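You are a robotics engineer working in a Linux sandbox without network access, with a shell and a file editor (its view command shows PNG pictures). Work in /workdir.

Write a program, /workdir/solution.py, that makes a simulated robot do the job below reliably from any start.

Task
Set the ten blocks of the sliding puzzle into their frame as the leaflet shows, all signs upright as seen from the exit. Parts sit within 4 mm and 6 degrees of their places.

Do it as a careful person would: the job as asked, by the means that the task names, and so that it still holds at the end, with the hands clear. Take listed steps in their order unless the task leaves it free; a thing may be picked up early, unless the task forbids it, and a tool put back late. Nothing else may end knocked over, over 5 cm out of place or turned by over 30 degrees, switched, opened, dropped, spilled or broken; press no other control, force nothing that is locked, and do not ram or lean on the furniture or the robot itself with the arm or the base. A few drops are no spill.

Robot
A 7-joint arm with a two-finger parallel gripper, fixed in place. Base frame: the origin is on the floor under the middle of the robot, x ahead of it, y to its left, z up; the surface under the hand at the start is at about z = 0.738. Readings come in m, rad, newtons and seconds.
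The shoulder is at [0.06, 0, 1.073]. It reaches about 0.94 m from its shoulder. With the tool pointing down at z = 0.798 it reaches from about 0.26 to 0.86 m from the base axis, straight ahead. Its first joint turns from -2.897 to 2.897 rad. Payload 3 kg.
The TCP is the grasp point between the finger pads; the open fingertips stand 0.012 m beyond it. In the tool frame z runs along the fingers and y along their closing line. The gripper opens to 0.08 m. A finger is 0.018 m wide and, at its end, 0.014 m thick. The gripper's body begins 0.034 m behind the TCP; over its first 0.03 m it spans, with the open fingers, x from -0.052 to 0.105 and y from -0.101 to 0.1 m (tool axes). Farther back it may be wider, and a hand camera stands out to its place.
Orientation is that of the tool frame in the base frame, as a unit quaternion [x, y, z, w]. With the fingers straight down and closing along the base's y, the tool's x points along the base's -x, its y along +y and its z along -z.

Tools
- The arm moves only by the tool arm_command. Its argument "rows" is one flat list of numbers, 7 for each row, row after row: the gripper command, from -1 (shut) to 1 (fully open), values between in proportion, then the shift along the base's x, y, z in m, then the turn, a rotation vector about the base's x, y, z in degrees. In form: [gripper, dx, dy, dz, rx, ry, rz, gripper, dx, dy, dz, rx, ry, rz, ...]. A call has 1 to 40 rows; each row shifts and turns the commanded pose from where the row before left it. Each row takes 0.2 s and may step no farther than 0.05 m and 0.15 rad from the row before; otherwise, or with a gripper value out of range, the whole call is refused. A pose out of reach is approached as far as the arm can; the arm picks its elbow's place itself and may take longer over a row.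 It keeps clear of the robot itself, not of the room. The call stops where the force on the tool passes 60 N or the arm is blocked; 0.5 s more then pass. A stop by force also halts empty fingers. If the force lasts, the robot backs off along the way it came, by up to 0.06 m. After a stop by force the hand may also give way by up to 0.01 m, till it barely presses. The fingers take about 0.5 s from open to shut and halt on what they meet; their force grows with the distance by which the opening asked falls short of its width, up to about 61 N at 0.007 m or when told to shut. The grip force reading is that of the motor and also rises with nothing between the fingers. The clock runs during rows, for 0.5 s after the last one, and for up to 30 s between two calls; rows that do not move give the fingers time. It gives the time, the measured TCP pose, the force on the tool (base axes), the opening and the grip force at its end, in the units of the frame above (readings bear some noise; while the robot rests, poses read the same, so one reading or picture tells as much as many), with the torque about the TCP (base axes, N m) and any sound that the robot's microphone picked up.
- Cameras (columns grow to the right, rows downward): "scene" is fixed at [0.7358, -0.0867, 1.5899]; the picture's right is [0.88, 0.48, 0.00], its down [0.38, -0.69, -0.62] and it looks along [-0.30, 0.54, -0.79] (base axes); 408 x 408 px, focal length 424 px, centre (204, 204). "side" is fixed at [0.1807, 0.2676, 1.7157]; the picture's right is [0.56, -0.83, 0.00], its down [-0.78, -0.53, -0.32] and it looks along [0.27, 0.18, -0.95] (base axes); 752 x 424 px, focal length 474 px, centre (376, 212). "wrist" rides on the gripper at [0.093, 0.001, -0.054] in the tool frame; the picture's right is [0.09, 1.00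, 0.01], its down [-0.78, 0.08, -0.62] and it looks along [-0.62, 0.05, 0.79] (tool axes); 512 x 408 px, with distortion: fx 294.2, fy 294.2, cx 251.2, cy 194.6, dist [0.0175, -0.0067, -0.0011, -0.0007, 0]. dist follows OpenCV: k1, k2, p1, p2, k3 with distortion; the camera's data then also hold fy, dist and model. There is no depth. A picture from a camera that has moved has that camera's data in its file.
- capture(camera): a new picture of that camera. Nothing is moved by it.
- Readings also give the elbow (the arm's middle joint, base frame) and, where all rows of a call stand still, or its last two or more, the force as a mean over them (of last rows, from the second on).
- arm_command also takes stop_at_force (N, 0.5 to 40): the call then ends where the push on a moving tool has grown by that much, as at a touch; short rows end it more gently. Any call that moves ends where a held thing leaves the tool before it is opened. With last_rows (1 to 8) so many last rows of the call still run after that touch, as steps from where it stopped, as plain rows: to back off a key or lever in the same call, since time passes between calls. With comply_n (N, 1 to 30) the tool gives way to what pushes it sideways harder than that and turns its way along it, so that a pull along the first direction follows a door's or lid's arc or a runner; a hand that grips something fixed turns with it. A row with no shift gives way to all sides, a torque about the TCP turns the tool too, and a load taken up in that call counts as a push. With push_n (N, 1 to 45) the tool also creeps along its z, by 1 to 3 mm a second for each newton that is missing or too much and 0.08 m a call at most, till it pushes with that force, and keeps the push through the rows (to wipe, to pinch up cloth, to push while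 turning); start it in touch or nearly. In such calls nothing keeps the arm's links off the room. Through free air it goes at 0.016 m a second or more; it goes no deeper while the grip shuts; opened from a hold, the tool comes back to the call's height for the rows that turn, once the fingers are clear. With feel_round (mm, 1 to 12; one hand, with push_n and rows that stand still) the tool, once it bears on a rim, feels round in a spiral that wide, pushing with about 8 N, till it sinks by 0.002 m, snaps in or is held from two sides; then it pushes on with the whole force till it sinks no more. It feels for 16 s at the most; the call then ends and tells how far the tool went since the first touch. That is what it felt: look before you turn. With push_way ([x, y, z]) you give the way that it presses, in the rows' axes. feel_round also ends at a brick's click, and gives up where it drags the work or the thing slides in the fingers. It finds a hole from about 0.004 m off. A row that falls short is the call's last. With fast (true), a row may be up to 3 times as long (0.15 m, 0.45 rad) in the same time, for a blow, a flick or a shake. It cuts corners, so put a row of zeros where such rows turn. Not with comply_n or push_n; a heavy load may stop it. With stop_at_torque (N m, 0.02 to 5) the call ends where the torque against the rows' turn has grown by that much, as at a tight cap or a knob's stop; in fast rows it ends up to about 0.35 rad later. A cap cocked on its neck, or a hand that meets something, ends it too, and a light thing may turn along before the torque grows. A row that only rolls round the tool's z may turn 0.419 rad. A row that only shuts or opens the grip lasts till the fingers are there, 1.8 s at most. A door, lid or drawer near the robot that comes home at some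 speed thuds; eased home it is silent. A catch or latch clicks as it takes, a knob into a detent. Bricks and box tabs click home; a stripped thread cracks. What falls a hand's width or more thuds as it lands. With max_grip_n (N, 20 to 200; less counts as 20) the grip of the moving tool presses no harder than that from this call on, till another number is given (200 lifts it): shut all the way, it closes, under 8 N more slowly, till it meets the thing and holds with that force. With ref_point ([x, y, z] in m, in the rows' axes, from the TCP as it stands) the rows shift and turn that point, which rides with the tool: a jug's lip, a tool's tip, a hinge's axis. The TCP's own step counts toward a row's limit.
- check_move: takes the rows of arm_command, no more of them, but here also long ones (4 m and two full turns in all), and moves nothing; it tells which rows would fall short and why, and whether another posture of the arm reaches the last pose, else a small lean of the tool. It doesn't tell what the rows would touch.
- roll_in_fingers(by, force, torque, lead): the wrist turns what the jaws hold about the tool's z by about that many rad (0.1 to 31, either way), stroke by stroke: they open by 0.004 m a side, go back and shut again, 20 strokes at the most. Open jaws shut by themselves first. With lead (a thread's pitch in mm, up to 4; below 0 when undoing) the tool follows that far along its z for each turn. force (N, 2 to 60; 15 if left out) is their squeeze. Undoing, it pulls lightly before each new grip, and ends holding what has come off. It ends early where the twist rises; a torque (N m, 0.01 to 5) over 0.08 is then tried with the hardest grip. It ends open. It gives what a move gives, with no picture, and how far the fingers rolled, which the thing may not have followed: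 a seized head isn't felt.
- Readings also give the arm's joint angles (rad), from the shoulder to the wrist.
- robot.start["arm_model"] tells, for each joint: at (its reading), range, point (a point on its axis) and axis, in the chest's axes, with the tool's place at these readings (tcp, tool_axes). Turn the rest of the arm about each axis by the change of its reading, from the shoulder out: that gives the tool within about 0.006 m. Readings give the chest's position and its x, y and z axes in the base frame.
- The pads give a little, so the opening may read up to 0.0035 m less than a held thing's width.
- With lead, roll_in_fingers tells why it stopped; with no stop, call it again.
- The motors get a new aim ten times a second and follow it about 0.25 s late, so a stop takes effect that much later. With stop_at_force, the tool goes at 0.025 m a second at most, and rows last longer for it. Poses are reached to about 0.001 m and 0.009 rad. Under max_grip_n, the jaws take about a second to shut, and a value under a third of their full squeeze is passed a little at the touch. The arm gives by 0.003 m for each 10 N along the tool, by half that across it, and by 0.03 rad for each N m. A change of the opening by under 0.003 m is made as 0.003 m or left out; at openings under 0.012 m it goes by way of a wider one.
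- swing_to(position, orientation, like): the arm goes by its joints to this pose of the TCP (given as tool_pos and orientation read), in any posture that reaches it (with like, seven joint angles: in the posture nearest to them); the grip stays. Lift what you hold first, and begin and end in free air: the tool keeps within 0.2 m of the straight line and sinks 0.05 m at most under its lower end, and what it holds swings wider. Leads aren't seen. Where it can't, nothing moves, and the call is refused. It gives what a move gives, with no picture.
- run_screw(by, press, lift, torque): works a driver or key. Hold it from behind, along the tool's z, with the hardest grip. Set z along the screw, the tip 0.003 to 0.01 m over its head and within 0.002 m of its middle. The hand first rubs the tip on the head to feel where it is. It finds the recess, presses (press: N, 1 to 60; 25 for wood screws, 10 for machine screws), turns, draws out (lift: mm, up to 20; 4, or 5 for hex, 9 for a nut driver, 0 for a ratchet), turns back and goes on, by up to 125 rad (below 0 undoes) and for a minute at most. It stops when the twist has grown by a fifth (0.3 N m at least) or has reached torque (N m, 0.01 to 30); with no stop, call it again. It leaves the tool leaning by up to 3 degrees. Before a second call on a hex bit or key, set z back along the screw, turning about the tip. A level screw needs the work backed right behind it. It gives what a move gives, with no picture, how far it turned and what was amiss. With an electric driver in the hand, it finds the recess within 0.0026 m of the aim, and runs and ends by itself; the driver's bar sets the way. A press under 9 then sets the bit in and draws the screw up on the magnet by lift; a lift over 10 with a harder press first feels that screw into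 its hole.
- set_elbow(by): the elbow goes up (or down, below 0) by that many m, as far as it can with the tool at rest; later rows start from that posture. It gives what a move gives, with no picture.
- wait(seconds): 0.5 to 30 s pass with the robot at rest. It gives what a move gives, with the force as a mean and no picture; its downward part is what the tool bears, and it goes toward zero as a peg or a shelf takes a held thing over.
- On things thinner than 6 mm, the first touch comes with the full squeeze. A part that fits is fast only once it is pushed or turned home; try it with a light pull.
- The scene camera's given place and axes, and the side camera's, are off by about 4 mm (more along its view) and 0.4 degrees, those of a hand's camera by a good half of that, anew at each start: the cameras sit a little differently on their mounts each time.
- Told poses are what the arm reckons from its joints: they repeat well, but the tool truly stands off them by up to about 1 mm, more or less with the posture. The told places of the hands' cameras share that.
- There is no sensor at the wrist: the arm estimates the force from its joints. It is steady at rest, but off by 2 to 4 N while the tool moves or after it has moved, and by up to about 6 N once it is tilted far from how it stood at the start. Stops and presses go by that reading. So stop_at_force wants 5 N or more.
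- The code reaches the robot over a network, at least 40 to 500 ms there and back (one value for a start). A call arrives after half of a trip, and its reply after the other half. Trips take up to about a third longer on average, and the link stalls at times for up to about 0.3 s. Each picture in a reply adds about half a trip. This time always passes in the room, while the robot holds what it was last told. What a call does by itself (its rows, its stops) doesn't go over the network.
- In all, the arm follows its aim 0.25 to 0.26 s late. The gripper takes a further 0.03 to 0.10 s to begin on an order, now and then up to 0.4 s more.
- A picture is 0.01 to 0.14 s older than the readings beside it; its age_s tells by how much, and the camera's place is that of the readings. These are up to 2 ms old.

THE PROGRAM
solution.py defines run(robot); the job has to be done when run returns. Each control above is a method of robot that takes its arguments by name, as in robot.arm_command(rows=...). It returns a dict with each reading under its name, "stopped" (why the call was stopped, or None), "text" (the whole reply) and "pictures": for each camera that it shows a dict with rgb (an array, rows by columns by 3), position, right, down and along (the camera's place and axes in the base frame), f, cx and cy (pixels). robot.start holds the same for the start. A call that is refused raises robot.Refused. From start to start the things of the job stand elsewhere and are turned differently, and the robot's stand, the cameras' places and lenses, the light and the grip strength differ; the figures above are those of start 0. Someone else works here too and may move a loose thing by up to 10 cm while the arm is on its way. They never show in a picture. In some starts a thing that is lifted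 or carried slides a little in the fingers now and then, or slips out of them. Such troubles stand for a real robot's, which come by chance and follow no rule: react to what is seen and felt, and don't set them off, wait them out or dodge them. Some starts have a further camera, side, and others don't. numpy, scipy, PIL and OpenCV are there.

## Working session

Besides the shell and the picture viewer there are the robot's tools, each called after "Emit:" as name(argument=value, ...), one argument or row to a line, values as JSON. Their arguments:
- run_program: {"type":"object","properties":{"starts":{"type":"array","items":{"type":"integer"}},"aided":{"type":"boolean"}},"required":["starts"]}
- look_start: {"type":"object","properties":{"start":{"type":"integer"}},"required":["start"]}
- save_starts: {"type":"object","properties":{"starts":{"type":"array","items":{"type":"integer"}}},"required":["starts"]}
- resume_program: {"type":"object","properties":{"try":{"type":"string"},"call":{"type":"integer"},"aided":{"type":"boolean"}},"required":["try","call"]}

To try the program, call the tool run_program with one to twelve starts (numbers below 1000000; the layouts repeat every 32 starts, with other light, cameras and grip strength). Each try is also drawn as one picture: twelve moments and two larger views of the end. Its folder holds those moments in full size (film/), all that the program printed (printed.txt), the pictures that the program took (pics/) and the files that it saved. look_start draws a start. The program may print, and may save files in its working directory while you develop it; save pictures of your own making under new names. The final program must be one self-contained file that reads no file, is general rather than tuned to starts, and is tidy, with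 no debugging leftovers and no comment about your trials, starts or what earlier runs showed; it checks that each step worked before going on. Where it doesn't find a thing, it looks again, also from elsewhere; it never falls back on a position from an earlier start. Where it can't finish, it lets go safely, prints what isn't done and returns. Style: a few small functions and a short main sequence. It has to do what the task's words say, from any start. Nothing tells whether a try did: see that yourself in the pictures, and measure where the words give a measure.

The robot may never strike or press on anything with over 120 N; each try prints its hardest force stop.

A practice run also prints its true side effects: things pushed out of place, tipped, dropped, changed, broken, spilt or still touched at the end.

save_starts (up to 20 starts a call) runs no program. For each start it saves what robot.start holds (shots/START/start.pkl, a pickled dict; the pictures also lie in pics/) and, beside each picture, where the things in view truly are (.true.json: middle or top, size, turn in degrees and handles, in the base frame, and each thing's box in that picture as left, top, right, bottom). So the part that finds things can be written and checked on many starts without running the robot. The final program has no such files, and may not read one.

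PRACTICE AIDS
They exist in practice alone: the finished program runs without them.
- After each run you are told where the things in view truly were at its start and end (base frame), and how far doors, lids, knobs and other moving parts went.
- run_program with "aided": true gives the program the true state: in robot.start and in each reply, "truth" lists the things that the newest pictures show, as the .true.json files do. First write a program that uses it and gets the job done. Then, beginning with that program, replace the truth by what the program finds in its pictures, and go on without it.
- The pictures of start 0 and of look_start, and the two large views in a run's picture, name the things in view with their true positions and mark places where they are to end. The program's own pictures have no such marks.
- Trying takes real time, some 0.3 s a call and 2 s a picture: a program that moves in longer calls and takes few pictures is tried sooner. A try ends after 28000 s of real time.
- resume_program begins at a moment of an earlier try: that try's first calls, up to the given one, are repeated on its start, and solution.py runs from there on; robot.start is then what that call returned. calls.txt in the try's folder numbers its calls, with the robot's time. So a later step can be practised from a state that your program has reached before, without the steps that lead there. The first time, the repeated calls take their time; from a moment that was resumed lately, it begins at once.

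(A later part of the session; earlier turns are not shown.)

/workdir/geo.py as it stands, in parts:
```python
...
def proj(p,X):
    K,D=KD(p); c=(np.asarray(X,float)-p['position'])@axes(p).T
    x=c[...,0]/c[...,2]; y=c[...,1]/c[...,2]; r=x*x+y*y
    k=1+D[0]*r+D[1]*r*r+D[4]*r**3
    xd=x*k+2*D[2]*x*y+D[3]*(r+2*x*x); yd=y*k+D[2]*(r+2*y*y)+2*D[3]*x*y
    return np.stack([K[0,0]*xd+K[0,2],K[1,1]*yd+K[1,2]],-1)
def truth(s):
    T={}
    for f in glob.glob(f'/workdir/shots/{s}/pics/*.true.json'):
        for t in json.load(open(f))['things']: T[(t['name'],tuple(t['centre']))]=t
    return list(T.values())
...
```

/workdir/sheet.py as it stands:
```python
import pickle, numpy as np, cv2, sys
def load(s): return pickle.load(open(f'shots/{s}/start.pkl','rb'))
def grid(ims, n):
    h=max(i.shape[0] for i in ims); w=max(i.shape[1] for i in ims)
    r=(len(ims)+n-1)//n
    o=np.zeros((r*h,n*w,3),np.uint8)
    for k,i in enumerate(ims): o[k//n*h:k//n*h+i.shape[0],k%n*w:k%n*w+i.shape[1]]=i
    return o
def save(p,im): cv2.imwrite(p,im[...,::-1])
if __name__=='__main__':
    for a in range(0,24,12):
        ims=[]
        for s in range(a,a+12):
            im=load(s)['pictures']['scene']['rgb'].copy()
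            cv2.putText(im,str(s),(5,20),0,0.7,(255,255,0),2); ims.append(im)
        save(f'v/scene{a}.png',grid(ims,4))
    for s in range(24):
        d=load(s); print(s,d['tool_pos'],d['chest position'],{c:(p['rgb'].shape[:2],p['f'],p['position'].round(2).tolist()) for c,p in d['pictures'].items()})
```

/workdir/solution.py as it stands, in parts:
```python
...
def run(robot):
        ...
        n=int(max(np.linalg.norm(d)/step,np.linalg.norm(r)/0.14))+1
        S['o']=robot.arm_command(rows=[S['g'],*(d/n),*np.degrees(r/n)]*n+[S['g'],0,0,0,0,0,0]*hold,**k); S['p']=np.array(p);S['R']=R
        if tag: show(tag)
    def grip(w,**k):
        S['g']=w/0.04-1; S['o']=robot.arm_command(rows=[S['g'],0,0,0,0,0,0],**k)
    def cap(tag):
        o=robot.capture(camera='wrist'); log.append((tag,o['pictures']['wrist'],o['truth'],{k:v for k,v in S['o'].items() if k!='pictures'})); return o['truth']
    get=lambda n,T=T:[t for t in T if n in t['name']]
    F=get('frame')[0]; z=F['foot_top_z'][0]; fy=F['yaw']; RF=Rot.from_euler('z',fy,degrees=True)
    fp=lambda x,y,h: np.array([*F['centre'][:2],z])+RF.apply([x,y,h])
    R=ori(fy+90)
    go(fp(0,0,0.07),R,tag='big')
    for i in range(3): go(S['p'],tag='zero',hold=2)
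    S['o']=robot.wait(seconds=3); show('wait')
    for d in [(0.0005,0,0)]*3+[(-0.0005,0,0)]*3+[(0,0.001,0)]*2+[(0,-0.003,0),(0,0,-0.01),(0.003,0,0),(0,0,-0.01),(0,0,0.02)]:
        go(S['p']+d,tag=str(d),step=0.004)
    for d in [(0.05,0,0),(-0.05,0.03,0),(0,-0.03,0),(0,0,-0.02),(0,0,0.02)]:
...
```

```bash
cd /workdir; cut -c1-200 $(ls -d runs/* | tail -1)/printed.txt
```

```text
big 3.2 [-0.9  1.3 -0.6] [-0.1 -0.1 -0.2] [-0.4, -0.4, 1.3] 0.0799 0.0 None
zero 4.4 [-0.6  0.9 -0.3] [-0.1 -0.1 -0.3] [-0.3, -0.5, 1.3] 0.0799 0.1 None
zero 5.7 [-0.6  0.9 -0.4] [-0.1 -0.1 -0.3] [-0.3, -0.5, 1.2] 0.0799 0.1 None
zero 7.0 [-0.6  0.9 -0.4] [-0.1 -0.1 -0.3] [-0.3, -0.5, 1.2] 0.0799 0.1 None
wait 10.6 [-0.6  0.9 -0.4] [-0.1 -0.1 -0.3] [-0.3, -0.5, 1.3] 0.0799 0.0 None
(0.0005, 0, 0) 11.5 [-1.1  0.9 -0.4] [-0.1 -0.1 -0.3] [-0.2, -0.5, 1.3] 0.0799 0.1 None
(0.0005, 0, 0) 12.3 [-0.2  0.4 -0.5] [-0.1 -0.1 -0.3] [0.1, -0.4, 1.4] 0.0799 0.1 None
(0.0005, 0, 0) 13.2 [-0.8  0.5 -0.3] [-0.1 -0.1 -0.3] [0.1, -0.3, 1.4] 0.0799 0.1 None
(-0.0005, 0, 0) 14.1 [-0.3  0.5 -0.4] [-0.1 -0.1 -0.3] [0.0, -0.4, 1.4] 0.0799 0.1 None
(-0.0005, 0, 0) 14.9 [-0.6 -0.2 -0.3] [-0.1 -0.1 -0.3] [-0.1, 0.4, 1.3] 0.0799 0.0 None
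(-0.0005, 0, 0) 15.8 [-0.6  0.9 -0.4] [-0.1 -0.1 -0.3] [0.3, 0.5, 0.5] 0.0799 0.1 None
(0, 0.001, 0) 16.6 [-0.9  0.7 -0.4] [-0.1 -0.1 -0.3] [0.4, 0.1, -0.5] 0.0799 0.1 None
(0, 0.001, 0) 17.5 [-0.2  0.1 -0.7] [-0.1 -0.1 -0.3] [-0.2, -0.4, 0.7] 0.0799 0.1 None
(0, -0.003, 0) 18.4 [-0.2  0.7 -0.4] [-0.1 -0.1 -0.3] [-0.4, 0.2, 0.6] 0.0799 0.1 None
(0, 0, -0.01) 19.6 [-0.5  0.3 -0.1] [-0.1 -0.1 -0.3] [-0.3, 1.1, 2.5] 0.0799 0.0 None
(0.003, 0, 0) 20.5 [-0.5  0.4  0. ] [-0.1 -0.1 -0.3] [-0.4, -0.4, 1.5] 0.0799 0.1 None
(0, 0, -0.01) 21.8 [-0.8  0.5  0.1] [-0.1 -0.1 -0.3] [-0.1, -1.0, 1.6] 0.0799 0.1 None
(0, 0, 0.02) 23.6 [-0.9  0.3 -0.4] [-0.1 -0.1 -0.3] [1.7, -0.9, -0.4] 0.0799 0.1 None
hold(0.05, 0, 0) 25.7 [-1.1  0.6 -0.5] [-0.1 -0.1 -0.3] [-0.4, -0.1, -0.3] 0.0799 0.0 None
hold(-0.05, 0.03, 0) 27.8 [-0.7  0.7 -0.3] [-0.1 -0.1 -0.3] [0.9, 0.6, -0.4] 0.0799 0.0 None
hold(0, -0.03, 0) 29.6 [-1.1  0.3  0.1] [-0.1 -0.1 -0.3] [0.8, -1.3, 0.2] 0.0799 0.0 None
hold(0, 0, -0.02) 31.5 [-0.8  0.4 -0.4] [-0.1 -0.1 -0.3] [-0.4, 0.5, 1.0] 0.0799 0.1 None
hold(0, 0, 0.02) 33.4 [-0.4  0.5 -0.3] [-0.1 -0.1 -0.3] [0.1, 0.3, -0.2] 0.0799 0.1 None
[0.407, 0.285, 0.748] -139.0
red 0.006 30 39.3 [-0.7  0.6 -0.2] [ 0.1 -0.2 -0.1] [0.7, -0.2, 2.4] 0.0564 29.4 None
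up 40.4 [-0.7  0.3  0.2] [ 0.1 -0.2 -0.1] [-0.2, 0.6, -0.7] 0.0564 29.1 None
mv 41.4 [-0.6  0.3 -0.2] [ 0.2 -0.2 -0.1] [-0.9, 0.8, 0.4] 0.0564 29.0 None
mv 42.5 [-0.9  1.  -0.5] [ 0.1 -0.2 -0.1] [0.2, 0.1, -0.2] 0.0564 29.8 None
[([0.406, 0.286, 0.782], -139.0, 0)]
[0.406, 0.285, 0.748] -139.0
red 0.006 30 51.0 [-0.6  0.5 -0.4] [ 0.  -0.1 -0.1] [0.7, -0.6, -0.7] 0.0564 27.6 None
up 52.2 [-0.9  0.1 -0.1] [ 0.  -0.1 -0.1] [0.3, -0.5, -1.7] 0.0564 28.1 None
mv 53.2 [ 0.   0.8 -0.2] [ 0.  -0.1 -0.1] [0.5, 0.3, 0.6] 0.0564 27.8 None
mv 54.3 [-0.5 -0.2 -0.5] [ 0.  -0.1 -0.1] [-0.6, 0.7, -0.7] 0.0564 27.5 None
[([0.406, 0.285, 0.782], -139.0, 0)]
[0.405, 0.286, 0.748] -139.0
red 0.006 200 62.5 [-0.6  0.2  0. ] [ 0.2 -0.2 -0.1] [0.4, 0.8, 1.5] 0.0559 60.1 None
up 63.6 [-1.  -0.2  0. ] [ 0.  -0.1 -0.1] [0.5, 0.5, -1.5] 0.0559 61.0 None
mv 64.3 [-35.8  35.2   0.2] [ 0.  -0.1 -0. ] [-0.5, -0.9, -0.1] 0.0 46.5 stopped in row 1: the held thing left the tool; the commanded pose is now the measured one
mv 65.4 [-36.5  35.3  -0.3] [-0.1 -0.1 -0.1] [0.2, -0.3, 0.1] 0.0 47.0 None
[]
[0.403, 0.285, 0.748] -139.0
red 0.01 30 76.4 [-36.2  34.5   9.9] [-0.2 -0.2 -0.4] [-1.3, -0.8, 0.1] 0.0 33.3 None
up 77.5 [-36.   34.8   9.2] [-0.1 -0.3 -0.4] [-1.8, 0.0, -1.0] 0.0 33.0 None
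mv 78.6 [-35.5  34.1   9. ] [-0.1 -0.  -0.3] [0.0, 0.6, -0.5] 0.0 33.7 None
mv 79.8 [-36.1  33.9   9.6] [-0.3 -0.2 -0.4] [0.6, -1.7, 1.3] 0.0 33.0 None
[]
[0.401, 0.285, 0.748] -139.0
red 0.01 200 88.0 [-36.6  34.3   9.9] [-0.2 -0.1 -0.1] [-0.4, -0.8, 1.9] 0.0 43.1 None
up 89.1 [-36.4  34.4   9.3] [-0.2 -0.2 -0.1] [-1.4, 0.1, 0.1] 0.0 43.7 None
mv 90.1 [-36.2  34.5   9.5] [-0.   0.1 -0. ] [0.2, 0.4, 0.8] 0.0 43.6 None
mv 91.2 [-36.4  34.6   9.7] [-0.3 -0.1 -0.1] [0.9, 0.2, -0.3] 0.0 43.7 None
[]
[0.543, 0.226, 0.748] -45.0
yellow 0.004 30 102.1 [-35.5  34.8   9.9] [ 0.  -0.1 -0.3] [-0.6, -0.5, 1.3] 0.0 24.7 None
up 103.3 [-35.7  34.4   9. ] [ 0.  -0.1 -0.3] [-0.5, -0.2, -0.6] 0.0 24.3 None
mv 104.3 [-35.7  35.3   9.3] [ 0.  -0.1 -0.3] [-1.3, 0.7, 0.4] 0.0 24.5 None
mv 105.5 [-36.2  35.    9.5] [-0.1 -0.1 -0.3] [1.7, -0.6, 0.4] 0.0 24.5 None
[]
[0.543, 0.226, 0.748] -45.0
yellow 0.005 200 114.1 [-35.5  34.9   9.7] [-0.2 -0.2 -0.6] [-0.4, 0.6, 1.1] 0.0 36.2 None
up 115.2 [-35.5  34.5  10. ] [-0.2 -0.2 -0.6] [0.2, 0.3, -0.6] 0.0 35.7 None
mv 116.3 [-35.9  35.2   9.7] [-0.   0.1 -0.6] [-1.6, 0.5, 0.0] 0.0 35.4 None
mv 117.3 [-36.1  34.2   9.7] [-0.3 -0.2 -0.6] [0.5, -0.8, 0.5] 0.0 35.3 None
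[]
```

```bash
cd /workdir && python3 - <<'EOF'
from sheet import *; from geo import *
ims=[]
for s in [0,1,2,3,4,6,7,13,14,16,19,20]:
    d=load(s); T=truth(s); z=[t for t in T if 'frame' in t['name']][0]['foot_top_z'][0]
    res=0.004; xs=np.arange(1.3,-0.35,-res); ys=np.arange(1.15,-0.55,-res)
    X,Y=np.meshgrid(xs,ys,indexing='ij'); P=np.stack([X,Y,X*0+z],-1)
    o=None
    for c in ('side','scene'):
        p=d['pictures'][c]; uv=proj(p,P).astype(np.float32)
        r=cv2.remap(p['rgb'],uv[...,0],uv[...,1],cv2.INTER_LINEAR)
        o=r if o is None else np.where(r.sum(-1,keepdims=True)>0,r,o)
    o=np.clip(o*1.5,0,255).astype(np.uint8)
    c=(int(1.15/res),int((1.3-0.06)/res)); cv2.circle(o,c,4,(255,0,0),-1); cv2.circle(o,c,int(0.79/res),(255,0,0),1)
    cv2.circle(o,(int((1.15-d['tool_pos'][1])/res),int((1.3-d['tool_pos'][0])/res)),4,(0,255,0),-1)
    cv2.putText(o,str(s),(5,20),0,0.7,(255,255,0),2); ims.append(o)
save('v/a.png',grid(ims,4))
EOF
```

```text
(no output)
```

View /workdir/v/a.png

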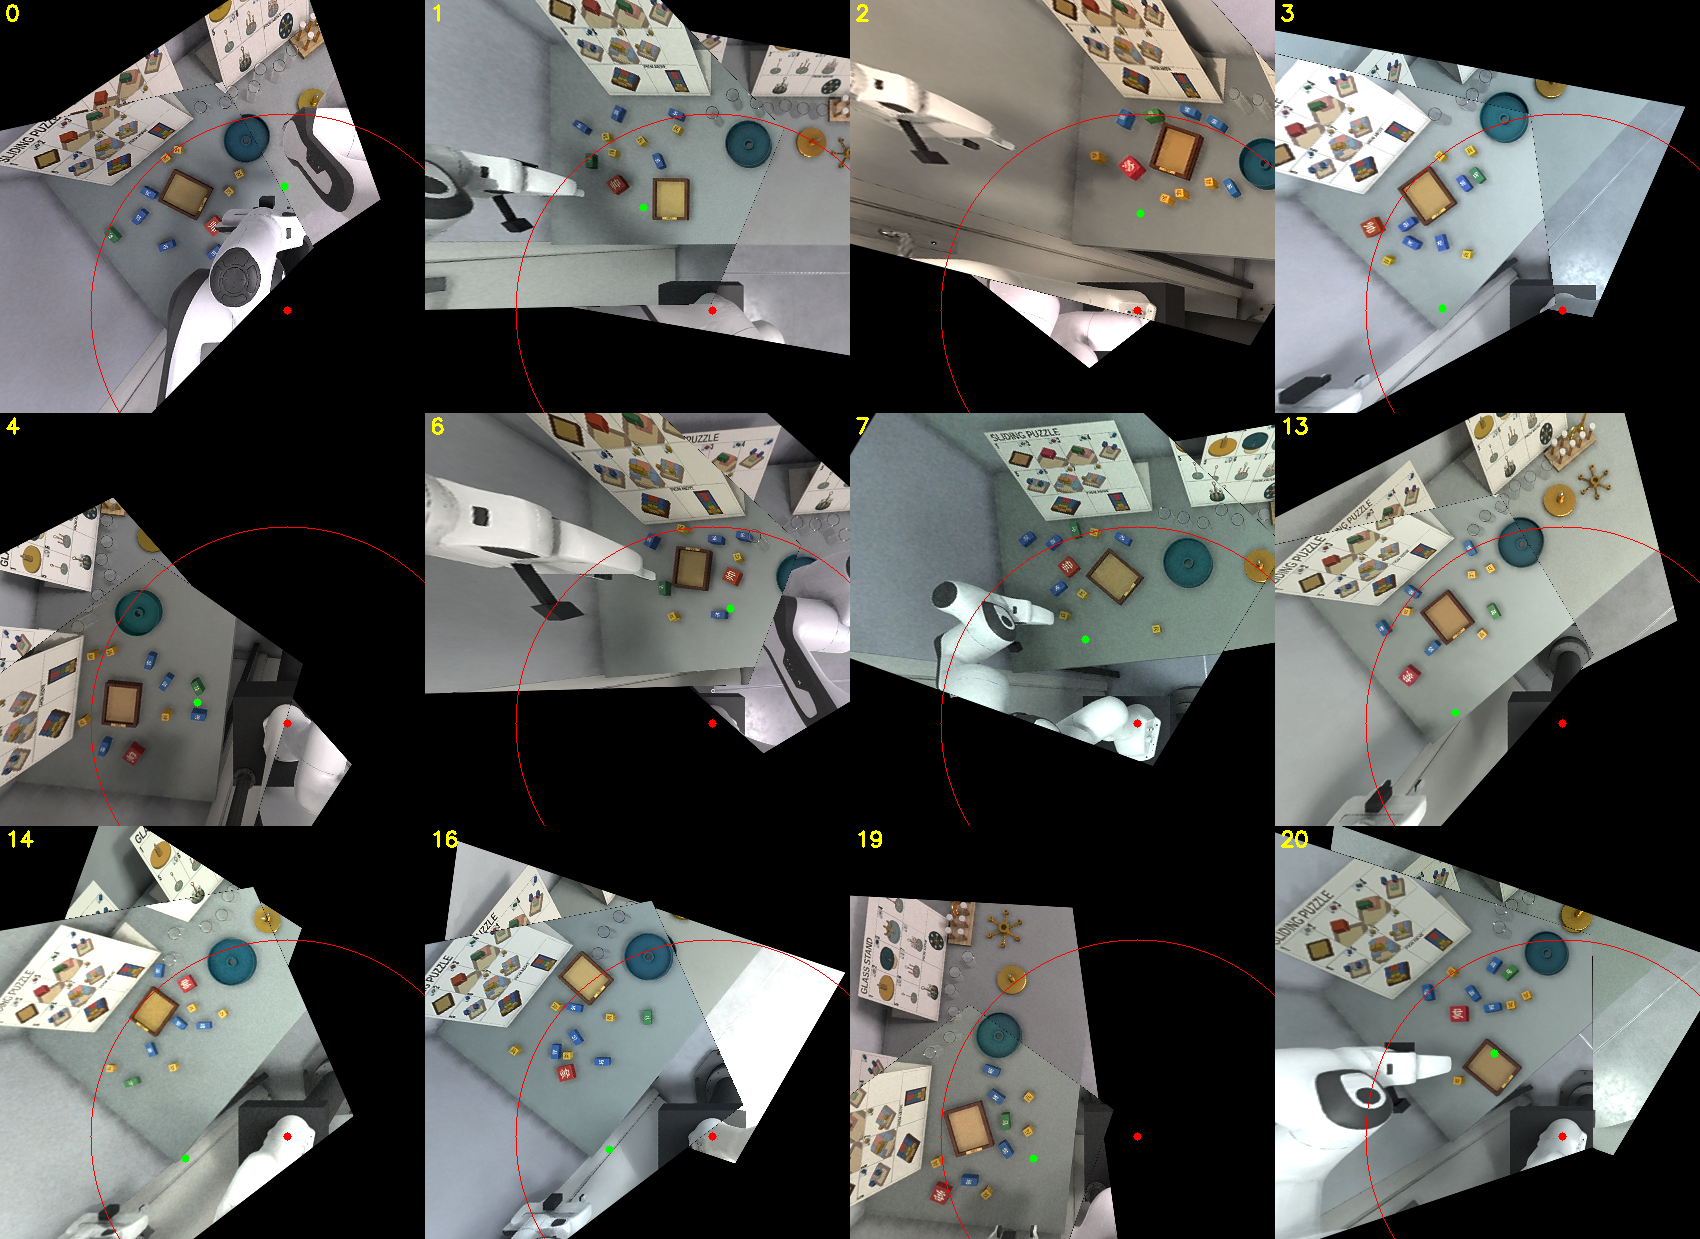

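```bash
cd /workdir && cat > solution.py <<'EOF'
import numpy as np, pickle
from scipy.spatial.transform import Rotation as Rot
def run(robot):
    s=robot.start; w=s['pictures']['wrist']
    S={'o':s,'g':1.0,'p':np.array(s['tool_pos']),'R':Rot.from_quat(s['orientation'])}; T=s['truth']; log=[]; moves=[]
    cp=S['R'].inv().apply(w['position']-S['p']); CA=S['R'].inv().apply(np.array([w['right'],w['down'],w['along']]))
    def ori(yaw,tilt=0): return Rot.from_euler('z',yaw,degrees=True)*Rot.from_euler('y',180-tilt,degrees=True)
    def go(p,R):
        d=np.array(p)-S['p']; r=(R*S['R'].inv()).as_rotvec()
        n=int(max(np.linalg.norm(d)/0.03,np.linalg.norm(r)/0.14))+1
        o=S['o']=robot.arm_command(rows=[1,*(d/n),*np.degrees(r/n)]*n); S['p']=np.array(p);S['R']=R
        moves.append((S['p'],R.as_matrix(),n,o['joint angles'],o['tool_pos']))
        if o['stopped']:
            print(o['stopped']); S['p']=np.array(o['tool_pos']); S['R']=Rot.from_quat(o['orientation'])
    def cap(tag,c='wrist'):
        o=robot.capture(camera=c); log.append((tag,o['pictures'][c],o['truth'],{k:v for k,v in S['o'].items() if k!='pictures'}))
    def view(t,dist,dyaw,tilt,tag):
        az=np.degrees(np.arctan2(t[1],t[0]-0.06)); R=ori(az+dyaw,tilt)
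        ray=CA[2]-0.2*CA[1]; ray/=np.linalg.norm(ray)
        go(np.array(t)-R.apply(cp+ray*dist),R); cap(tag)
    get=lambda n:[t for t in T if n in t['name']]
    F=get('frame')[0]; z=F['foot_top_z'][0]
    c=np.mean([t['centre'] for t in get('block')]+[F['centre']]*3,0)
    u=c-[0.06,0,c[2]]; u/=np.linalg.norm(u); v=np.array([-u[1],u[0],0])
    view(c,0.42,0,0,'over'); view(c-0.12*u,0.36,0,-18,'over'); view(c+0.17*v,0.38,25,-5,'over'); view(c-0.17*v,0.38,-25,-5,'over')
    for dy,ti,di in [(0,-15,0.25),(65,-10,0.22),(0,0,0.19),(-70,-10,0.22),(-140,-15,0.24)]: view(F['centre'],di,dy,ti,'frame')
    view(c-0.12*u,0.3,-30,-18,'over')
    for nm in ('red','green','blue','yellow'):
        B=min(get(nm),key=lambda t:np.linalg.norm(t['centre']-(c-0.15*u)))
        if np.hypot(B['centre'][0]-0.06,B['centre'][1])<0.66 and (B['centre']-c)@v<0.15:
            view(B['centre'],0.16,0,-25,nm); view(B['centre'],0.15,-60,-15,nm)
    go([0.06+0.5*u[0],0.5*u[1],1.0],ori(np.degrees(np.arctan2(u[1],u[0])),20)); cap('leaf')
    pickle.dump((log,moves,{k:v for k,v in s.items()}),open('log.pkl','wb'))
EOF
cp solution.py collect1.py
```

```text
(no output)
```

Emit:
run_program(
  starts=[0,3,4,6,7,10,13,19],
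  aided=true,
)

```text
start 0: the program ran to its end; ended at 46 s after 34 calls; force stops 0; side effects: none; picture: runs/009_start0/film.png
truly, at the start (base frame, m): puzzle frame middle [0.53, 0.399, 0.747], turned -27.0 degrees; big red block middle [0.407, 0.285, 0.748], turned -139.0 degrees; wide green block middle [0.373, 0.687, 0.748], turned 43.0 degrees; long blue block middle [0.443, 0.579, 0.748], turned -130.0 degrees; long blue block middle [0.538, 0.543, 0.748], turned -29.0 degrees; long blue block middle [0.304, 0.285, 0.748], turned -143.0 degrees; long blue block middle [0.329, 0.474, 0.748], turned -162.0 degrees; small yellow block middle [0.543, 0.226, 0.748], turned -45.0 degrees; small yellow block middle [0.707, 0.426, 0.748], turned -98.0 degrees; small yellow block middle [0.611, 0.187, 0.748], turned 27.0 degrees; small yellow block middle [0.674, 0.473, 0.748], turned 42.0 degrees; drip dish middle [0.742, 0.16, 0.748], turned -78.0 degrees; stand foot middle [0.877, -0.097, 0.767], turned -14.0 degrees
truly, at the end (base frame, m): puzzle frame middle [0.53, 0.399, 0.747], turned -27.0 degrees; big red block middle [0.407, 0.285, 0.748], turned -139.0 degrees; wide green block middle [0.373, 0.687, 0.748], turned 43.0 degrees; long blue block middle [0.443, 0.579, 0.748], turned -130.0 degrees; long blue block middle [0.538, 0.543, 0.748], turned -29.0 degrees; long blue block middle [0.304, 0.285, 0.748], turned -143.0 degrees; long blue block middle [0.329, 0.474, 0.748], turned -162.0 degrees; small yellow block middle [0.543, 0.226, 0.748], turned -45.0 degrees; small yellow block middle [0.707, 0.426, 0.748], turned -98.0 degrees; small yellow block middle [0.611, 0.187, 0.748], turned 27.0 degrees; small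 yellow block middle [0.674, 0.473, 0.748], turned 42.0 degrees; drip dish middle [0.742, 0.16, 0.748], turned -78.0 degrees

start 3: the program ran to its end; ended at 50 s after 34 calls; force stops 0; side effects: none; picture: runs/009_start3/film.png
truly, at the start (base frame, m): puzzle frame middle [0.521, 0.539, 0.748], turned -54.0 degrees; big red block middle [0.397, 0.757, 0.749], turned -153.0 degrees; wide green block middle [0.602, 0.34, 0.749], turned 39.0 degrees; long blue block middle [0.335, 0.599, 0.749], turned -29.0 degrees; long blue block middle [0.57, 0.392, 0.749], turned -54.0 degrees; long blue block middle [0.336, 0.481, 0.749], turned -74.0 degrees; long blue block middle [0.409, 0.616, 0.749], turned -144.0 degrees; small yellow block middle [0.29, 0.379, 0.749], turned -10.0 degrees; small yellow block middle [0.677, 0.485, 0.749], turned -131.0 degrees; small yellow block middle [0.265, 0.693, 0.749], turned 155.0 degrees; small yellow block middle [0.698, 0.366, 0.749], turned -58.0 degrees
truly, at the end (base frame, m): puzzle frame middle [0.521, 0.539, 0.748], turned -54.0 degrees; big red block middle [0.397, 0.757, 0.749], turned -153.0 degrees; wide green block middle [0.602, 0.34, 0.749], turned 39.0 degrees; long blue block middle [0.335, 0.599, 0.749], turned -29.0 degrees; long blue block middle [0.57, 0.392, 0.749], turned -54.0 degrees; long blue block middle [0.336, 0.481, 0.749], turned -74.0 degrees; long blue block middle [0.409, 0.616, 0.749], turned -144.0 degrees; small yellow block middle [0.217, 0.386, 0.749], turned -9.0 degrees; small yellow block middle [0.677, 0.485, 0.749], turned -131.0 degrees; small yellow block middle [0.265, 0.693, 0.749], turned 155.0 degrees; small yellow block middle [0.698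, 0.366, 0.749], turned -58.0 degrees

start 4: the program ran to its end; ended at 42 s after 34 calls; force stops 0; side effects: none; picture: runs/009_start4/film.png
truly, at the start (base frame, m): puzzle frame middle [0.15, 0.649, 0.751], turned -96.0 degrees; big red block middle [-0.049, 0.604, 0.751], turned -36.0 degrees; wide green block middle [0.216, 0.35, 0.751], turned -151.0 degrees; long blue block middle [0.104, 0.346, 0.751], turned 173.0 degrees; long blue block middle [0.235, 0.473, 0.751], turned 57.0 degrees; long blue block middle [-0.019, 0.717, 0.751], turned -109.0 degrees; long blue block middle [0.319, 0.535, 0.751], turned 74.0 degrees; small yellow block middle [0.086, 0.796, 0.751], turned -63.0 degrees; small yellow block middle [0.105, 0.473, 0.751], turned -2.0 degrees; small yellow block middle [0.361, 0.687, 0.751], turned -161.0 degrees; small yellow block middle [0.345, 0.761, 0.751], turned 97.0 degrees
truly, at the end (base frame, m): puzzle frame middle [0.15, 0.649, 0.751], turned -96.0 degrees; big red block middle [-0.049, 0.604, 0.751], turned -36.0 degrees; wide green block middle [0.216, 0.35, 0.751], turned -151.0 degrees; long blue block middle [0.104, 0.346, 0.751], turned 173.0 degrees; long blue block middle [0.235, 0.473, 0.751], turned 57.0 degrees; long blue block middle [-0.019, 0.717, 0.751], turned -109.0 degrees; long blue block middle [0.319, 0.535, 0.751], turned 74.0 degrees; small yellow block middle [0.086, 0.796, 0.751], turned -63.0 degrees; small yellow block middle [0.105, 0.473, 0.751], turned -2.0 degrees; small yellow block middle [0.361, 0.687, 0.751], turned -161.0 degrees; small yellow block middle [0.345, 0.761, 0.751], turned 97.0 degrees

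start 6: the program ran to its end; ended at 51 s after 38 calls; force stops 0; side effects: none; picture: runs/009_start6/film.png
truly, at the start (base frame, m): puzzle frame middle [0.666, 0.068, 0.752], turned 83.0 degrees; big red block middle [0.635, -0.088, 0.753], turned -25.0 degrees; wide green block middle [0.59, 0.176, 0.753], turned 2.0 degrees; long blue block middle [0.773, 0.225, 0.753], turned -118.0 degrees; long blue block middle [0.486, -0.038, 0.753], turned 178.0 degrees; long blue block middle [0.779, -0.026, 0.753], turned 175.0 degrees; long blue block middle [0.791, -0.134, 0.753], turned -12.0 degrees; small yellow block middle [0.7, 0.3, 0.753], turned -22.0 degrees; small yellow block middle [0.818, 0.105, 0.753], turned 76.0 degrees; small yellow block middle [0.479, 0.139, 0.753], turned -64.0 degrees; small yellow block middle [0.709, -0.112, 0.753], turned 109.0 degrees; small tea glass middle [0.757, -0.207, 0.774], turned -52.0 degrees; drip dish middle [0.63, -0.353, 0.754], turned -50.0 degrees
truly, at the end (base frame, m): puzzle frame middle [0.666, 0.068, 0.752], turned 83.0 degrees; big red block middle [0.635, -0.088, 0.753], turned -25.0 degrees; wide green block middle [0.59, 0.176, 0.753], turned 2.0 degrees; long blue block middle [0.773, 0.225, 0.753], turned -118.0 degrees; long blue block middle [0.486, -0.038, 0.753], turned 178.0 degrees; long blue block middle [0.779, -0.026, 0.753], turned 175.0 degrees; long blue block middle [0.791, -0.134, 0.753], turned -12.0 degrees; small yellow block middle [0.7, 0.3, 0.753], turned -22.0 degrees; small yellow block middle [0.818, 0.105, 0.753], turned 76.0 degrees; small yellow block middle [0.479, 0.139, 0.753], turned -64.0 degrees; small yellow block middle [0.709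, -0.112, 0.753], turned 109.0 degrees; small tea glass middle [0.757, -0.207, 0.774], turned -52.0 degrees; leaflet middle [0.951, 0.073, 0.87], turned -85.0 degrees

start 7: the program ran to its end; ended at 35 s after 30 calls; force stops 0; side effects: none; picture: runs/009_start7/film.png
truly, at the start (base frame, m): puzzle frame middle [0.634, 0.089, 0.741], turned -40.0 degrees; big red block middle [0.672, 0.27, 0.742], turned -49.0 degrees; wide green block middle [0.817, 0.245, 0.742], turned -164.0 degrees; long blue block middle [0.587, 0.311, 0.742], turned -141.0 degrees; long blue block middle [0.783, 0.056, 0.742], turned 152.0 degrees; long blue block middle [0.782, 0.434, 0.742], turned -140.0 degrees; long blue block middle [0.769, 0.328, 0.742], turned 41.0 degrees; small yellow block middle [0.806, 0.167, 0.742], turned -12.0 degrees; small yellow block middle [0.565, 0.215, 0.742], turned -33.0 degrees; small yellow block middle [0.479, 0.286, 0.742], turned -13.0 degrees; small yellow block middle [0.427, -0.078, 0.742], turned -169.0 degrees
truly, at the end (base frame, m): puzzle frame middle [0.634, 0.089, 0.741], turned -40.0 degrees; big red block middle [0.672, 0.27, 0.742], turned -49.0 degrees; wide green block middle [0.817, 0.245, 0.742], turned -164.0 degrees; long blue block middle [0.587, 0.311, 0.742], turned -141.0 degrees; long blue block middle [0.783, 0.056, 0.742], turned 152.0 degrees; long blue block middle [0.782, 0.434, 0.742], turned -140.0 degrees; long blue block middle [0.769, 0.328, 0.742], turned 41.0 degrees; small yellow block middle [0.806, 0.167, 0.742], turned -12.0 degrees; small yellow block middle [0.565, 0.215, 0.742], turned -33.0 degrees; small yellow block middle [0.479, 0.286, 0.742], turned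 -13.0 degrees; small yellow block middle [0.427, -0.078, 0.742], turned -169.0 degrees

start 10: the program ran to its end; ended at 44 s after 34 calls; force stops 0; side effects: none; picture: runs/009_start10/film.png
truly, at the start (base frame, m): puzzle frame middle [0.482, 0.507, 0.759], turned -48.0 degrees; big red block middle [0.575, 0.407, 0.76], turned -47.0 degrees; wide green block middle [0.385, 0.68, 0.76], turned -137.0 degrees; long blue block middle [0.327, 0.299, 0.76], turned -73.0 degrees; long blue block middle [0.565, 0.614, 0.76], turned 74.0 degrees; long blue block middle [0.406, 0.371, 0.76], turned 62.0 degrees; long blue block middle [0.709, 0.427, 0.76], turned 140.0 degrees; small yellow block middle [0.387, 0.616, 0.76], turned -135.0 degrees; small yellow block middle [0.471, 0.318, 0.76], turned 168.0 degrees; small yellow block middle [0.319, 0.487, 0.76], turned -113.0 degrees; small yellow block middle [0.638, 0.479, 0.76], turned -87.0 degrees
truly, at the end (base frame, m): puzzle frame middle [0.482, 0.507, 0.759], turned -48.0 degrees; big red block middle [0.575, 0.407, 0.76], turned -47.0 degrees; wide green block middle [0.385, 0.68, 0.76], turned -137.0 degrees; long blue block middle [0.327, 0.299, 0.76], turned -73.0 degrees; long blue block middle [0.565, 0.614, 0.76], turned 74.0 degrees; long blue block middle [0.406, 0.371, 0.76], turned 62.0 degrees; long blue block middle [0.709, 0.427, 0.76], turned 140.0 degrees; small yellow block middle [0.387, 0.616, 0.76], turned -135.0 degrees; small yellow block middle [0.471, 0.318, 0.76], turned 168.0 degrees; small yellow block middle [0.319, 0.487, 0.76], turned -113.0 degrees; small yellow block middle [0.638, 0.479, 0.76], turned -87.0 degrees; drip dish middle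 [0.721, 0.23, 0.76], turned 3.0 degrees

start 13: the program ran to its end; ended at 41 s after 34 calls; force stops 0; side effects: none; picture: runs/009_start13/film.png
truly, at the start (base frame, m): puzzle frame middle [0.498, 0.454, 0.74], turned -51.0 degrees; big red block middle [0.269, 0.602, 0.741], turned 141.0 degrees; wide green block middle [0.52, 0.269, 0.741], turned -150.0 degrees; long blue block middle [0.457, 0.707, 0.741], turned -54.0 degrees; long blue block middle [0.377, 0.513, 0.741], turned 45.0 degrees; long blue block middle [0.773, 0.364, 0.741], turned -61.0 degrees; long blue block middle [0.601, 0.592, 0.741], turned 145.0 degrees; small yellow block middle [0.668, 0.355, 0.741], turned -86.0 degrees; small yellow block middle [0.524, 0.612, 0.741], turned 76.0 degrees; small yellow block middle [0.432, 0.314, 0.741], turned -45.0 degrees; small yellow block middle [0.692, 0.281, 0.741], turned -59.0 degrees; room door lever middle [-0.162, 0.469, 1.011], turned to -0.0 degrees (shut 0.0, open 40.0)
truly, at the end (base frame, m): puzzle frame middle [0.498, 0.454, 0.74], turned -51.0 degrees; big red block middle [0.269, 0.602, 0.741], turned 141.0 degrees; wide green block middle [0.52, 0.269, 0.741], turned -150.0 degrees; long blue block middle [0.457, 0.707, 0.741], turned -54.0 degrees; long blue block middle [0.377, 0.513, 0.741], turned 45.0 degrees; long blue block middle [0.773, 0.364, 0.741], turned -61.0 degrees; long blue block middle [0.601, 0.592, 0.741], turned 145.0 degrees; small yellow block middle [0.668, 0.355, 0.741], turned -86.0 degrees; small yellow block middle [0.524, 0.612, 0.741], turned 76.0 degrees; small yellow block middle [0.432, 0.314, 0.741], turned -45.0 degrees; small yellow block middle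 [0.692, 0.281, 0.741], turned -59.0 degrees
truly, parts that move: room door lever turns from 0 (shut) to 40 (open) degrees: -0 at the start, -0 to -0 on the way, -0 at the end

start 19: the program ran to its end; ended at 41 s after 34 calls; force stops 0; side effects: none; picture: runs/009_start19/film.png
truly, at the start (base frame, m): puzzle frame middle [0.108, 0.669, 0.757], turned -74.0 degrees; big red block middle [-0.143, 0.778, 0.758], turned 157.0 degrees; wide green block middle [0.137, 0.525, 0.758], turned -175.0 degrees; long blue block middle [0.233, 0.561, 0.758], turned -35.0 degrees; long blue block middle [0.028, 0.524, 0.758], turned -58.0 degrees; long blue block middle [-0.092, 0.666, 0.758], turned 176.0 degrees; long blue block middle [0.336, 0.579, 0.758], turned -19.0 degrees; small yellow block middle [0.232, 0.434, 0.758], turned -41.0 degrees; small yellow block middle [-0.019, 0.794, 0.758], turned 23.0 degrees; small yellow block middle [-0.142, 0.6, 0.758], turned 42.0 degrees; small yellow block middle [0.099, 0.437, 0.758], turned 32.0 degrees
truly, at the end (base frame, m): puzzle frame middle [0.108, 0.669, 0.757], turned -74.0 degrees; big red block middle [-0.143, 0.778, 0.758], turned 157.0 degrees; wide green block middle [0.137, 0.525, 0.758], turned -175.0 degrees; long blue block middle [0.233, 0.561, 0.758], turned -35.0 degrees; long blue block middle [0.028, 0.524, 0.758], turned -58.0 degrees; long blue block middle [-0.092, 0.666, 0.758], turned 176.0 degrees; long blue block middle [0.336, 0.579, 0.758], turned -19.0 degrees; small yellow block middle [0.232, 0.434, 0.758], turned -41.0 degrees; small yellow block middle [-0.019, 0.794, 0.758], turned 23.0 degrees; small yellow block middle [-0.142, 0.6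, 0.758], turned 42.0 degrees; small yellow block middle [0.099, 0.437, 0.758], turned 32.0 degrees
```

```bash
cd /workdir && cat >> geo.py <<'EOF'
def logs(pat='runs/009_start*'):
    return {int(f.split('start')[1].split('/')[0]):pickle.load(open(f,'rb')) for f in sorted(glob.glob('/workdir/'+pat+'/log.pkl'))}
def rect(p,c,yaw,w,h,res):
    xs=(np.arange(int(round(w/res)))+.5)*res-w/2; ys=h/2-(np.arange(int(round(h/res)))+.5)*res
    X,Y=np.meshgrid(xs,ys); a=np.radians(yaw)
    P=np.stack([c[0]+X*np.cos(a)-Y*np.sin(a),c[1]+X*np.sin(a)+Y*np.cos(a),X*0+c[2]],-1)
    uv=(proj(p,P)-0.5).astype(np.float32)
    return cv2.remap(p['rgb'],uv[...,0],uv[...,1],cv2.INTER_CUBIC)
EOF
python3 - <<'EOF'
from sheet import *; from geo import *
L=logs(); G={}
for s,(log,mv,st) in L.items():
    F=[t for t in st['truth'] if 'frame' in t['name']][0]; sc=(F['size'][0]+F['size'][1])/0.311
    for tag,p,T,o in log:
        if tag in('red','green','blue','yellow'):
            B=min([t for t in T if tag in t['name']],key=lambda t:np.linalg.norm(proj(p,t['centre'])-[256,140]))
            G.setdefault(tag,[]).append(rect(p,[*B['centre'][:2],B['foot_top_z'][1]],B['yaw'],.066*sc,.066*sc,.0001*sc).astype(np.float32))
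    print(s,{(t['name'],*t['centre'],*t['size'],t['yaw']) for l in log for t in l[2] if 'block' not in t['name'] and 'door' not in t['name'] and 'frame' not in t['name']}, round(sc,3))
out=[]
for tag,ims in G.items():
    ref=np.mean(ims,0)
    m=np.zeros((660,660),np.uint8); r=250 if tag=='red' else 120; m[330-r:330+r,330-r:330+r]=255
    for it in range(3):
        Ws=[]
        for im in ims:
            W=np.eye(2,3,dtype=np.float32); _,W=cv2.findTransformECC(ref.mean(-1),im.mean(-1),W,cv2.MOTION_AFFINE,(3,60,1e-5),m,9); Ws.append(np.vstack([W,[0,0,1]]))
        Wm=np.linalg.inv(np.mean(Ws,0))
        ref=np.mean([cv2.warpAffine(im,(W@Wm)[:2],(660,660),flags=cv2.INTER_LINEAR|cv2.WARP_INVERSE_MAP,borderMode=1) for im,W in zip(ims,Ws)],0)
    np.save(f'v/mean_{tag}.npy',ref); o=np.clip(ref*1.3,0,255).astype(np.uint8)
    if tag!='red': o=cv2.resize(o[165:495,165:495],None,fx=2,fy=2)
    k=10 if tag=='red' else 20
    for i in range(-30,31,5):
        cv2.line(o,(330+i*k,0),(330+i*k,659),(0,0,0) if i else (255,0,255),1); cv2.line(o,(0,330+i*k),(659,330+i*k),(0,0,0) if i else (255,0,255),1)
    out.append(o); print(tag,len(ims))
save('v/a.png',grid(out,2))
EOF
```

```text
0 {('leaflet', 0.772, 0.594, 0.871, 0.421, 0.193, 0.266, -51.0), ('small tea glass', 0.884, 0.224, 0.768, 0.048, 0.047, 0.06, -51.0), ('drip dish', 0.742, 0.16, 0.748, 0.173, 0.173, 0.021, -78.0), ('small tea glass', 0.867, 0.316, 0.768, 0.048, 0.047, 0.06, 0.0), ('small tea glass', 0.969, 0.118, 0.768, 0.048, 0.047, 0.06, -51.0), ('small tea glass', 0.902, 0.142, 0.768, 0.048, 0.047, 0.06, -24.0)} 1.0
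10 {('small tea glass', 0.844, 0.388, 0.775, 0.05, 0.048, 0.053, -36.0), ('small tea glass', 0.926, 0.256, 0.775, 0.05, 0.048, 0.053, -22.0), ('leaflet', 0.65, 0.73, 0.872, 0.388, 0.178, 0.245, -46.0), ('small tea glass', 0.885, 0.319, 0.775, 0.05, 0.048, 0.053, -36.0), ('drip dish', 0.721, 0.23, 0.76, 0.182, 0.182, 0.022, 3.0), ('small tea glass', 0.819, 0.472, 0.775, 0.05, 0.048, 0.053, -29.0)} 1.064
13 {('small tea glass', 0.893, 0.285, 0.758, 0.046, 0.045, 0.056, -50.0), ('drip dish', 0.788, 0.158, 0.741, 0.188, 0.188, 0.021, -73.0), ('small tea glass', 0.839, 0.329, 0.758, 0.046, 0.045, 0.056, -50.0), ('leaflet', 0.747, 0.644, 0.858, 0.403, 0.185, 0.255, -48.0), ('small tea glass', 0.981, 0.181, 0.758, 0.046, 0.045, 0.056, -50.0), ('small tea glass', 0.928, 0.225, 0.758, 0.046, 0.045, 0.056, -50.0)} 0.994
19 {('small tea glass', 0.55, 0.719, 0.773, 0.046, 0.044, 0.052, 5.0), ('small tea glass', 0.471, 0.719, 0.773, 0.046, 0.044, 0.052, 34.0), ('leaflet', 0.161, 0.933, 0.876, 0.408, 0.187, 0.258, -6.0), ('small tea glass', 0.413, 0.793, 0.773, 0.046, 0.044, 0.052, 13.0), ('drip dish', 0.47, 0.551, 0.758, 0.173, 0.173, 0.021, -50.0)} 1.074
3 {('leaflet', 0.739, 0.736, 0.866, 0.404, 0.185, 0.255, -42.0), ('small tea glass', 0.949, 0.321, 0.767, 0.05, 0.048, 0.057, -43.0), ('drip dish', 0.826, 0.236, 0.749, 0.186, 0.186, 0.021, -56.0), ('small tea glass', 0.88, 0.372, 0.767, 0.05, 0.048, 0.057, -60.0), ('small tea glass', 1.008, 0.284, 0.767, 0.05, 0.048, 0.057, -43.0), ('small tea glass', 0.825, 0.473, 0.767, 0.05, 0.048, 0.057, -62.0)} 1.077
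4 {('small tea glass', 0.486, 0.769, 0.769, 0.048, 0.047, 0.055, -20.0), ('drip dish', 0.509, 0.582, 0.751, 0.173, 0.173, 0.019, -14.0), ('small tea glass', 0.636, 0.688, 0.769, 0.048, 0.047, 0.055, 19.0), ('small tea glass', 0.561, 0.735, 0.769, 0.048, 0.047, 0.055, -7.0), ('leaflet', 0.222, 0.922, 0.872, 0.412, 0.189, 0.26, -7.0)} 0.968
6 {('drip dish', 0.63, -0.353, 0.754, 0.18, 0.18, 0.021, -50.0), ('leaflet', 0.951, 0.073, 0.87, 0.398, 0.183, 0.252, -85.0), ('small tea glass', 0.825, -0.363, 0.774, 0.047, 0.046, 0.06, -85.0), ('small tea glass', 0.832, -0.295, 0.774, 0.047, 0.046, 0.06, -85.0), ('small tea glass', 0.757, -0.207, 0.774, 0.047, 0.046, 0.06, -52.0)} 0.923
7 {('small tea glass', 0.846, -0.196, 0.76, 0.049, 0.047, 0.056, -89.0), ('leaflet', 0.974, 0.165, 0.866, 0.424, 0.195, 0.268, -84.0), ('drip dish', 0.69, -0.2, 0.742, 0.192, 0.192, 0.02, -59.0), ('small tea glass', 0.863, -0.123, 0.76, 0.049, 0.047, 0.056, -97.0), ('small tea glass', 0.826, -0.271, 0.76, 0.049, 0.047, 0.056, -86.0)} 1.035
red 6
blue 16Traceback (most recent call last):
  File "<stdin>", line 17, in <module>
cv2.error: OpenCV(4.12.0) /io/opencv/modules/video/src/ecc.cpp:574: error: (-7:Iterations do not converge) NaN encountered. in function 'findTransformECC'
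```

View /workdir/v/a.png

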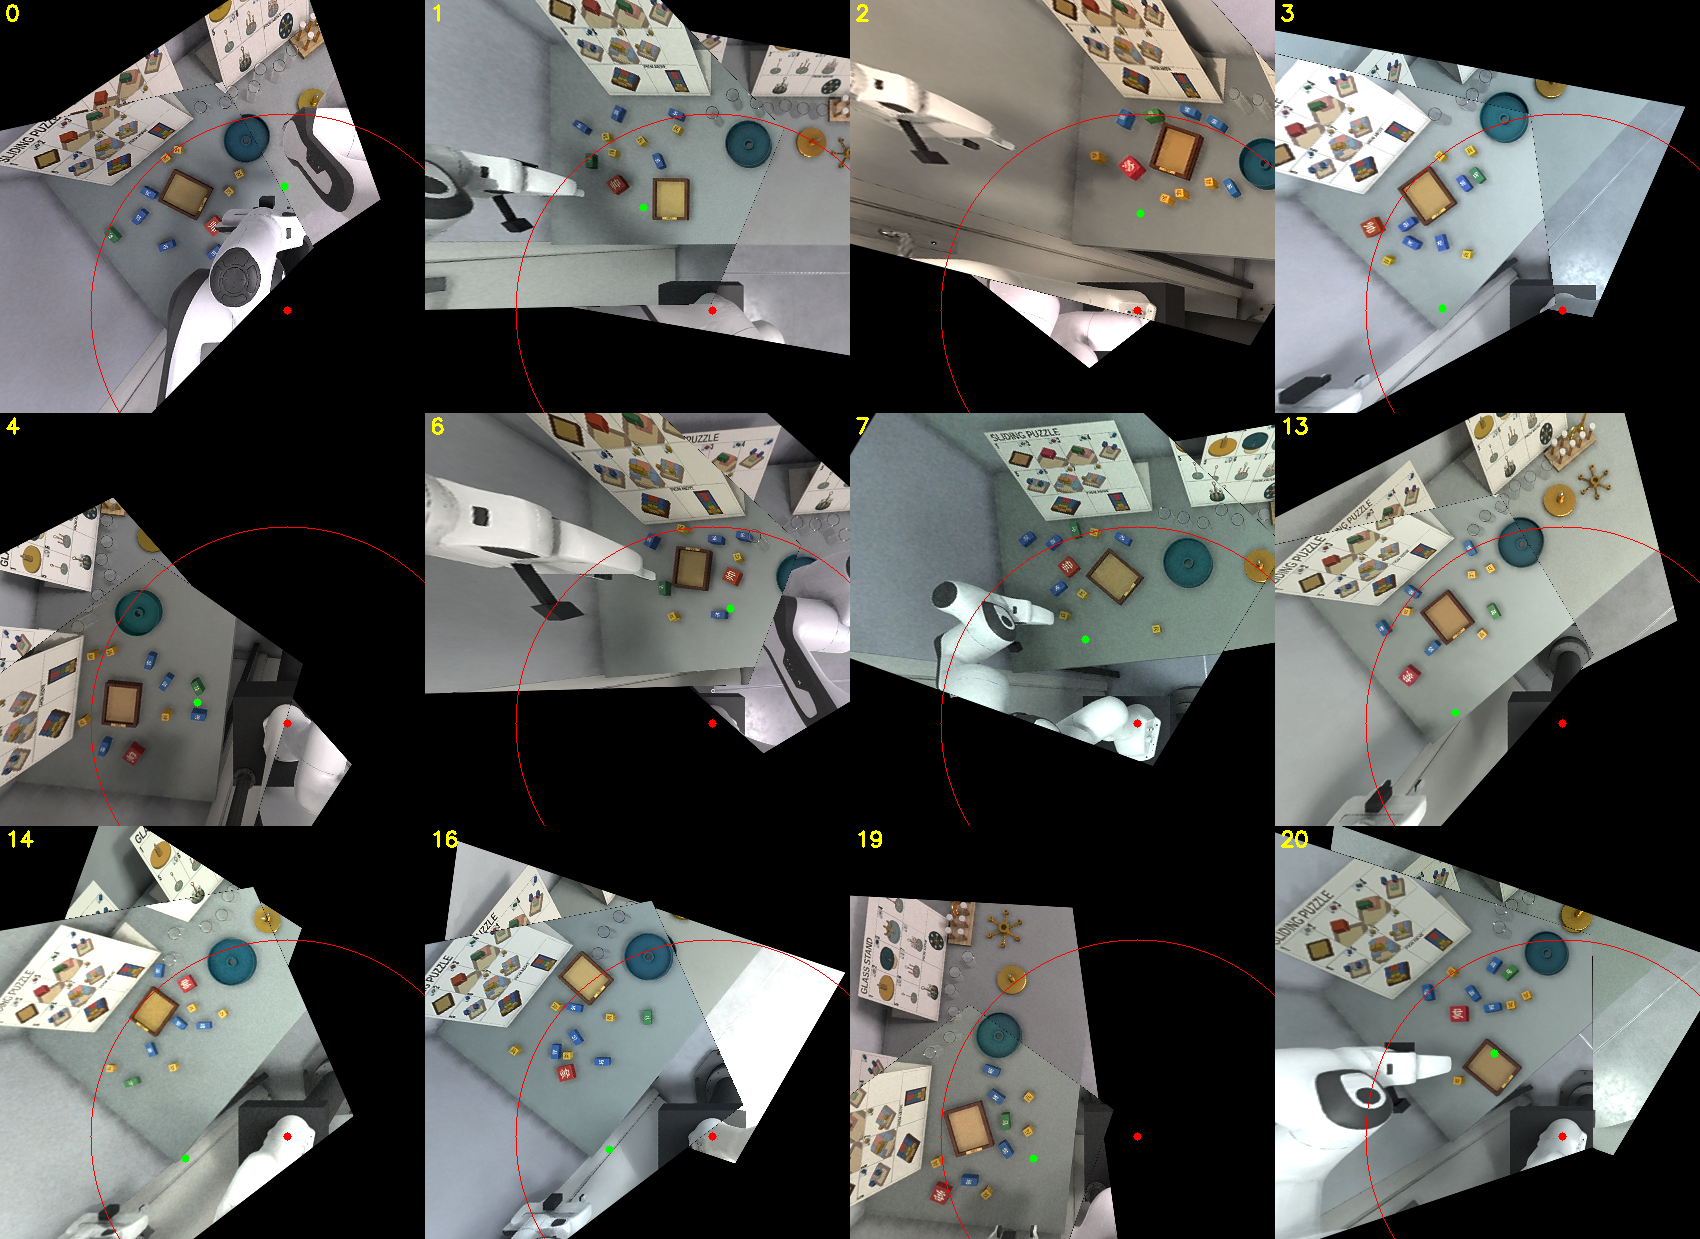

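```bash
cd /workdir && rm v/a.png; python3 - <<'EOF'
from sheet import *; from geo import *
L=logs(); G={}
for s,(log,mv,st) in L.items():
    F=[t for t in st['truth'] if 'frame' in t['name']][0]; sc=(F['size'][0]+F['size'][1])/0.311
    for tag,p,T,o in log:
        if tag in('red','green','blue','yellow'):
            B=min([t for t in T if tag in t['name']],key=lambda t:np.linalg.norm(proj(p,t['centre'])-[256,140]))
            if np.linalg.norm(proj(p,B['centre'])-[256,140])>50: continue
            G.setdefault(tag,[]).append(rect(p,[*B['centre'][:2],B['foot_top_z'][1]],B['yaw'],.066*sc,.066*sc,.0001*sc).astype(np.float32))
out=[]
for tag,ims in G.items():
    ref=ims[0]
    m=np.zeros((660,660),np.uint8); r=250 if tag=='red' else 120; m[330-r:330+r,330-r:330+r]=255
    for it in range(2):
        Ws=[]
        for im in ims:
            c=cv2.matchTemplate(im.mean(-1),ref.mean(-1)[330-r:330+r,330-r:330+r],cv2.TM_CCOEFF_NORMED); y,x=np.unravel_index(c.argmax(),c.shape)
            W=np.float32([[1,0,x-330+r],[0,1,y-330+r]]); _,W=cv2.findTransformECC(ref.mean(-1),im.mean(-1),W,cv2.MOTION_AFFINE,(3,60,1e-5),cv2.warpAffine(m,W,(660,660)),9); Ws.append(np.vstack([W,[0,0,1]]))
        Wm=np.linalg.inv(np.mean(Ws,0))
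        ref=np.mean([cv2.warpAffine(im,(W@Wm)[:2],(660,660),flags=cv2.INTER_LINEAR|cv2.WARP_INVERSE_MAP,borderMode=1) for im,W in zip(ims,Ws)],0)
    np.save(f'v/mean_{tag}.npy',ref); o=np.clip(ref*1.3,0,255).astype(np.uint8)
    if tag!='red': o=cv2.resize(o[165:495,165:495],None,fx=2,fy=2)
    k=10 if tag=='red' else 20
    for i in range(-30,31,5):
        cv2.line(o,(330+i*k,0),(330+i*k,659),(0,0,0) if i else (255,0,255),1); cv2.line(o,(0,330+i*k),(659,330+i*k),(0,0,0) if i else (255,0,255),1)
    out.append(o); print(tag,len(ims))
save('v/a.png',grid(out,2))
EOF
```

```text
red 6
blue 16
yellow 15
green 10
```

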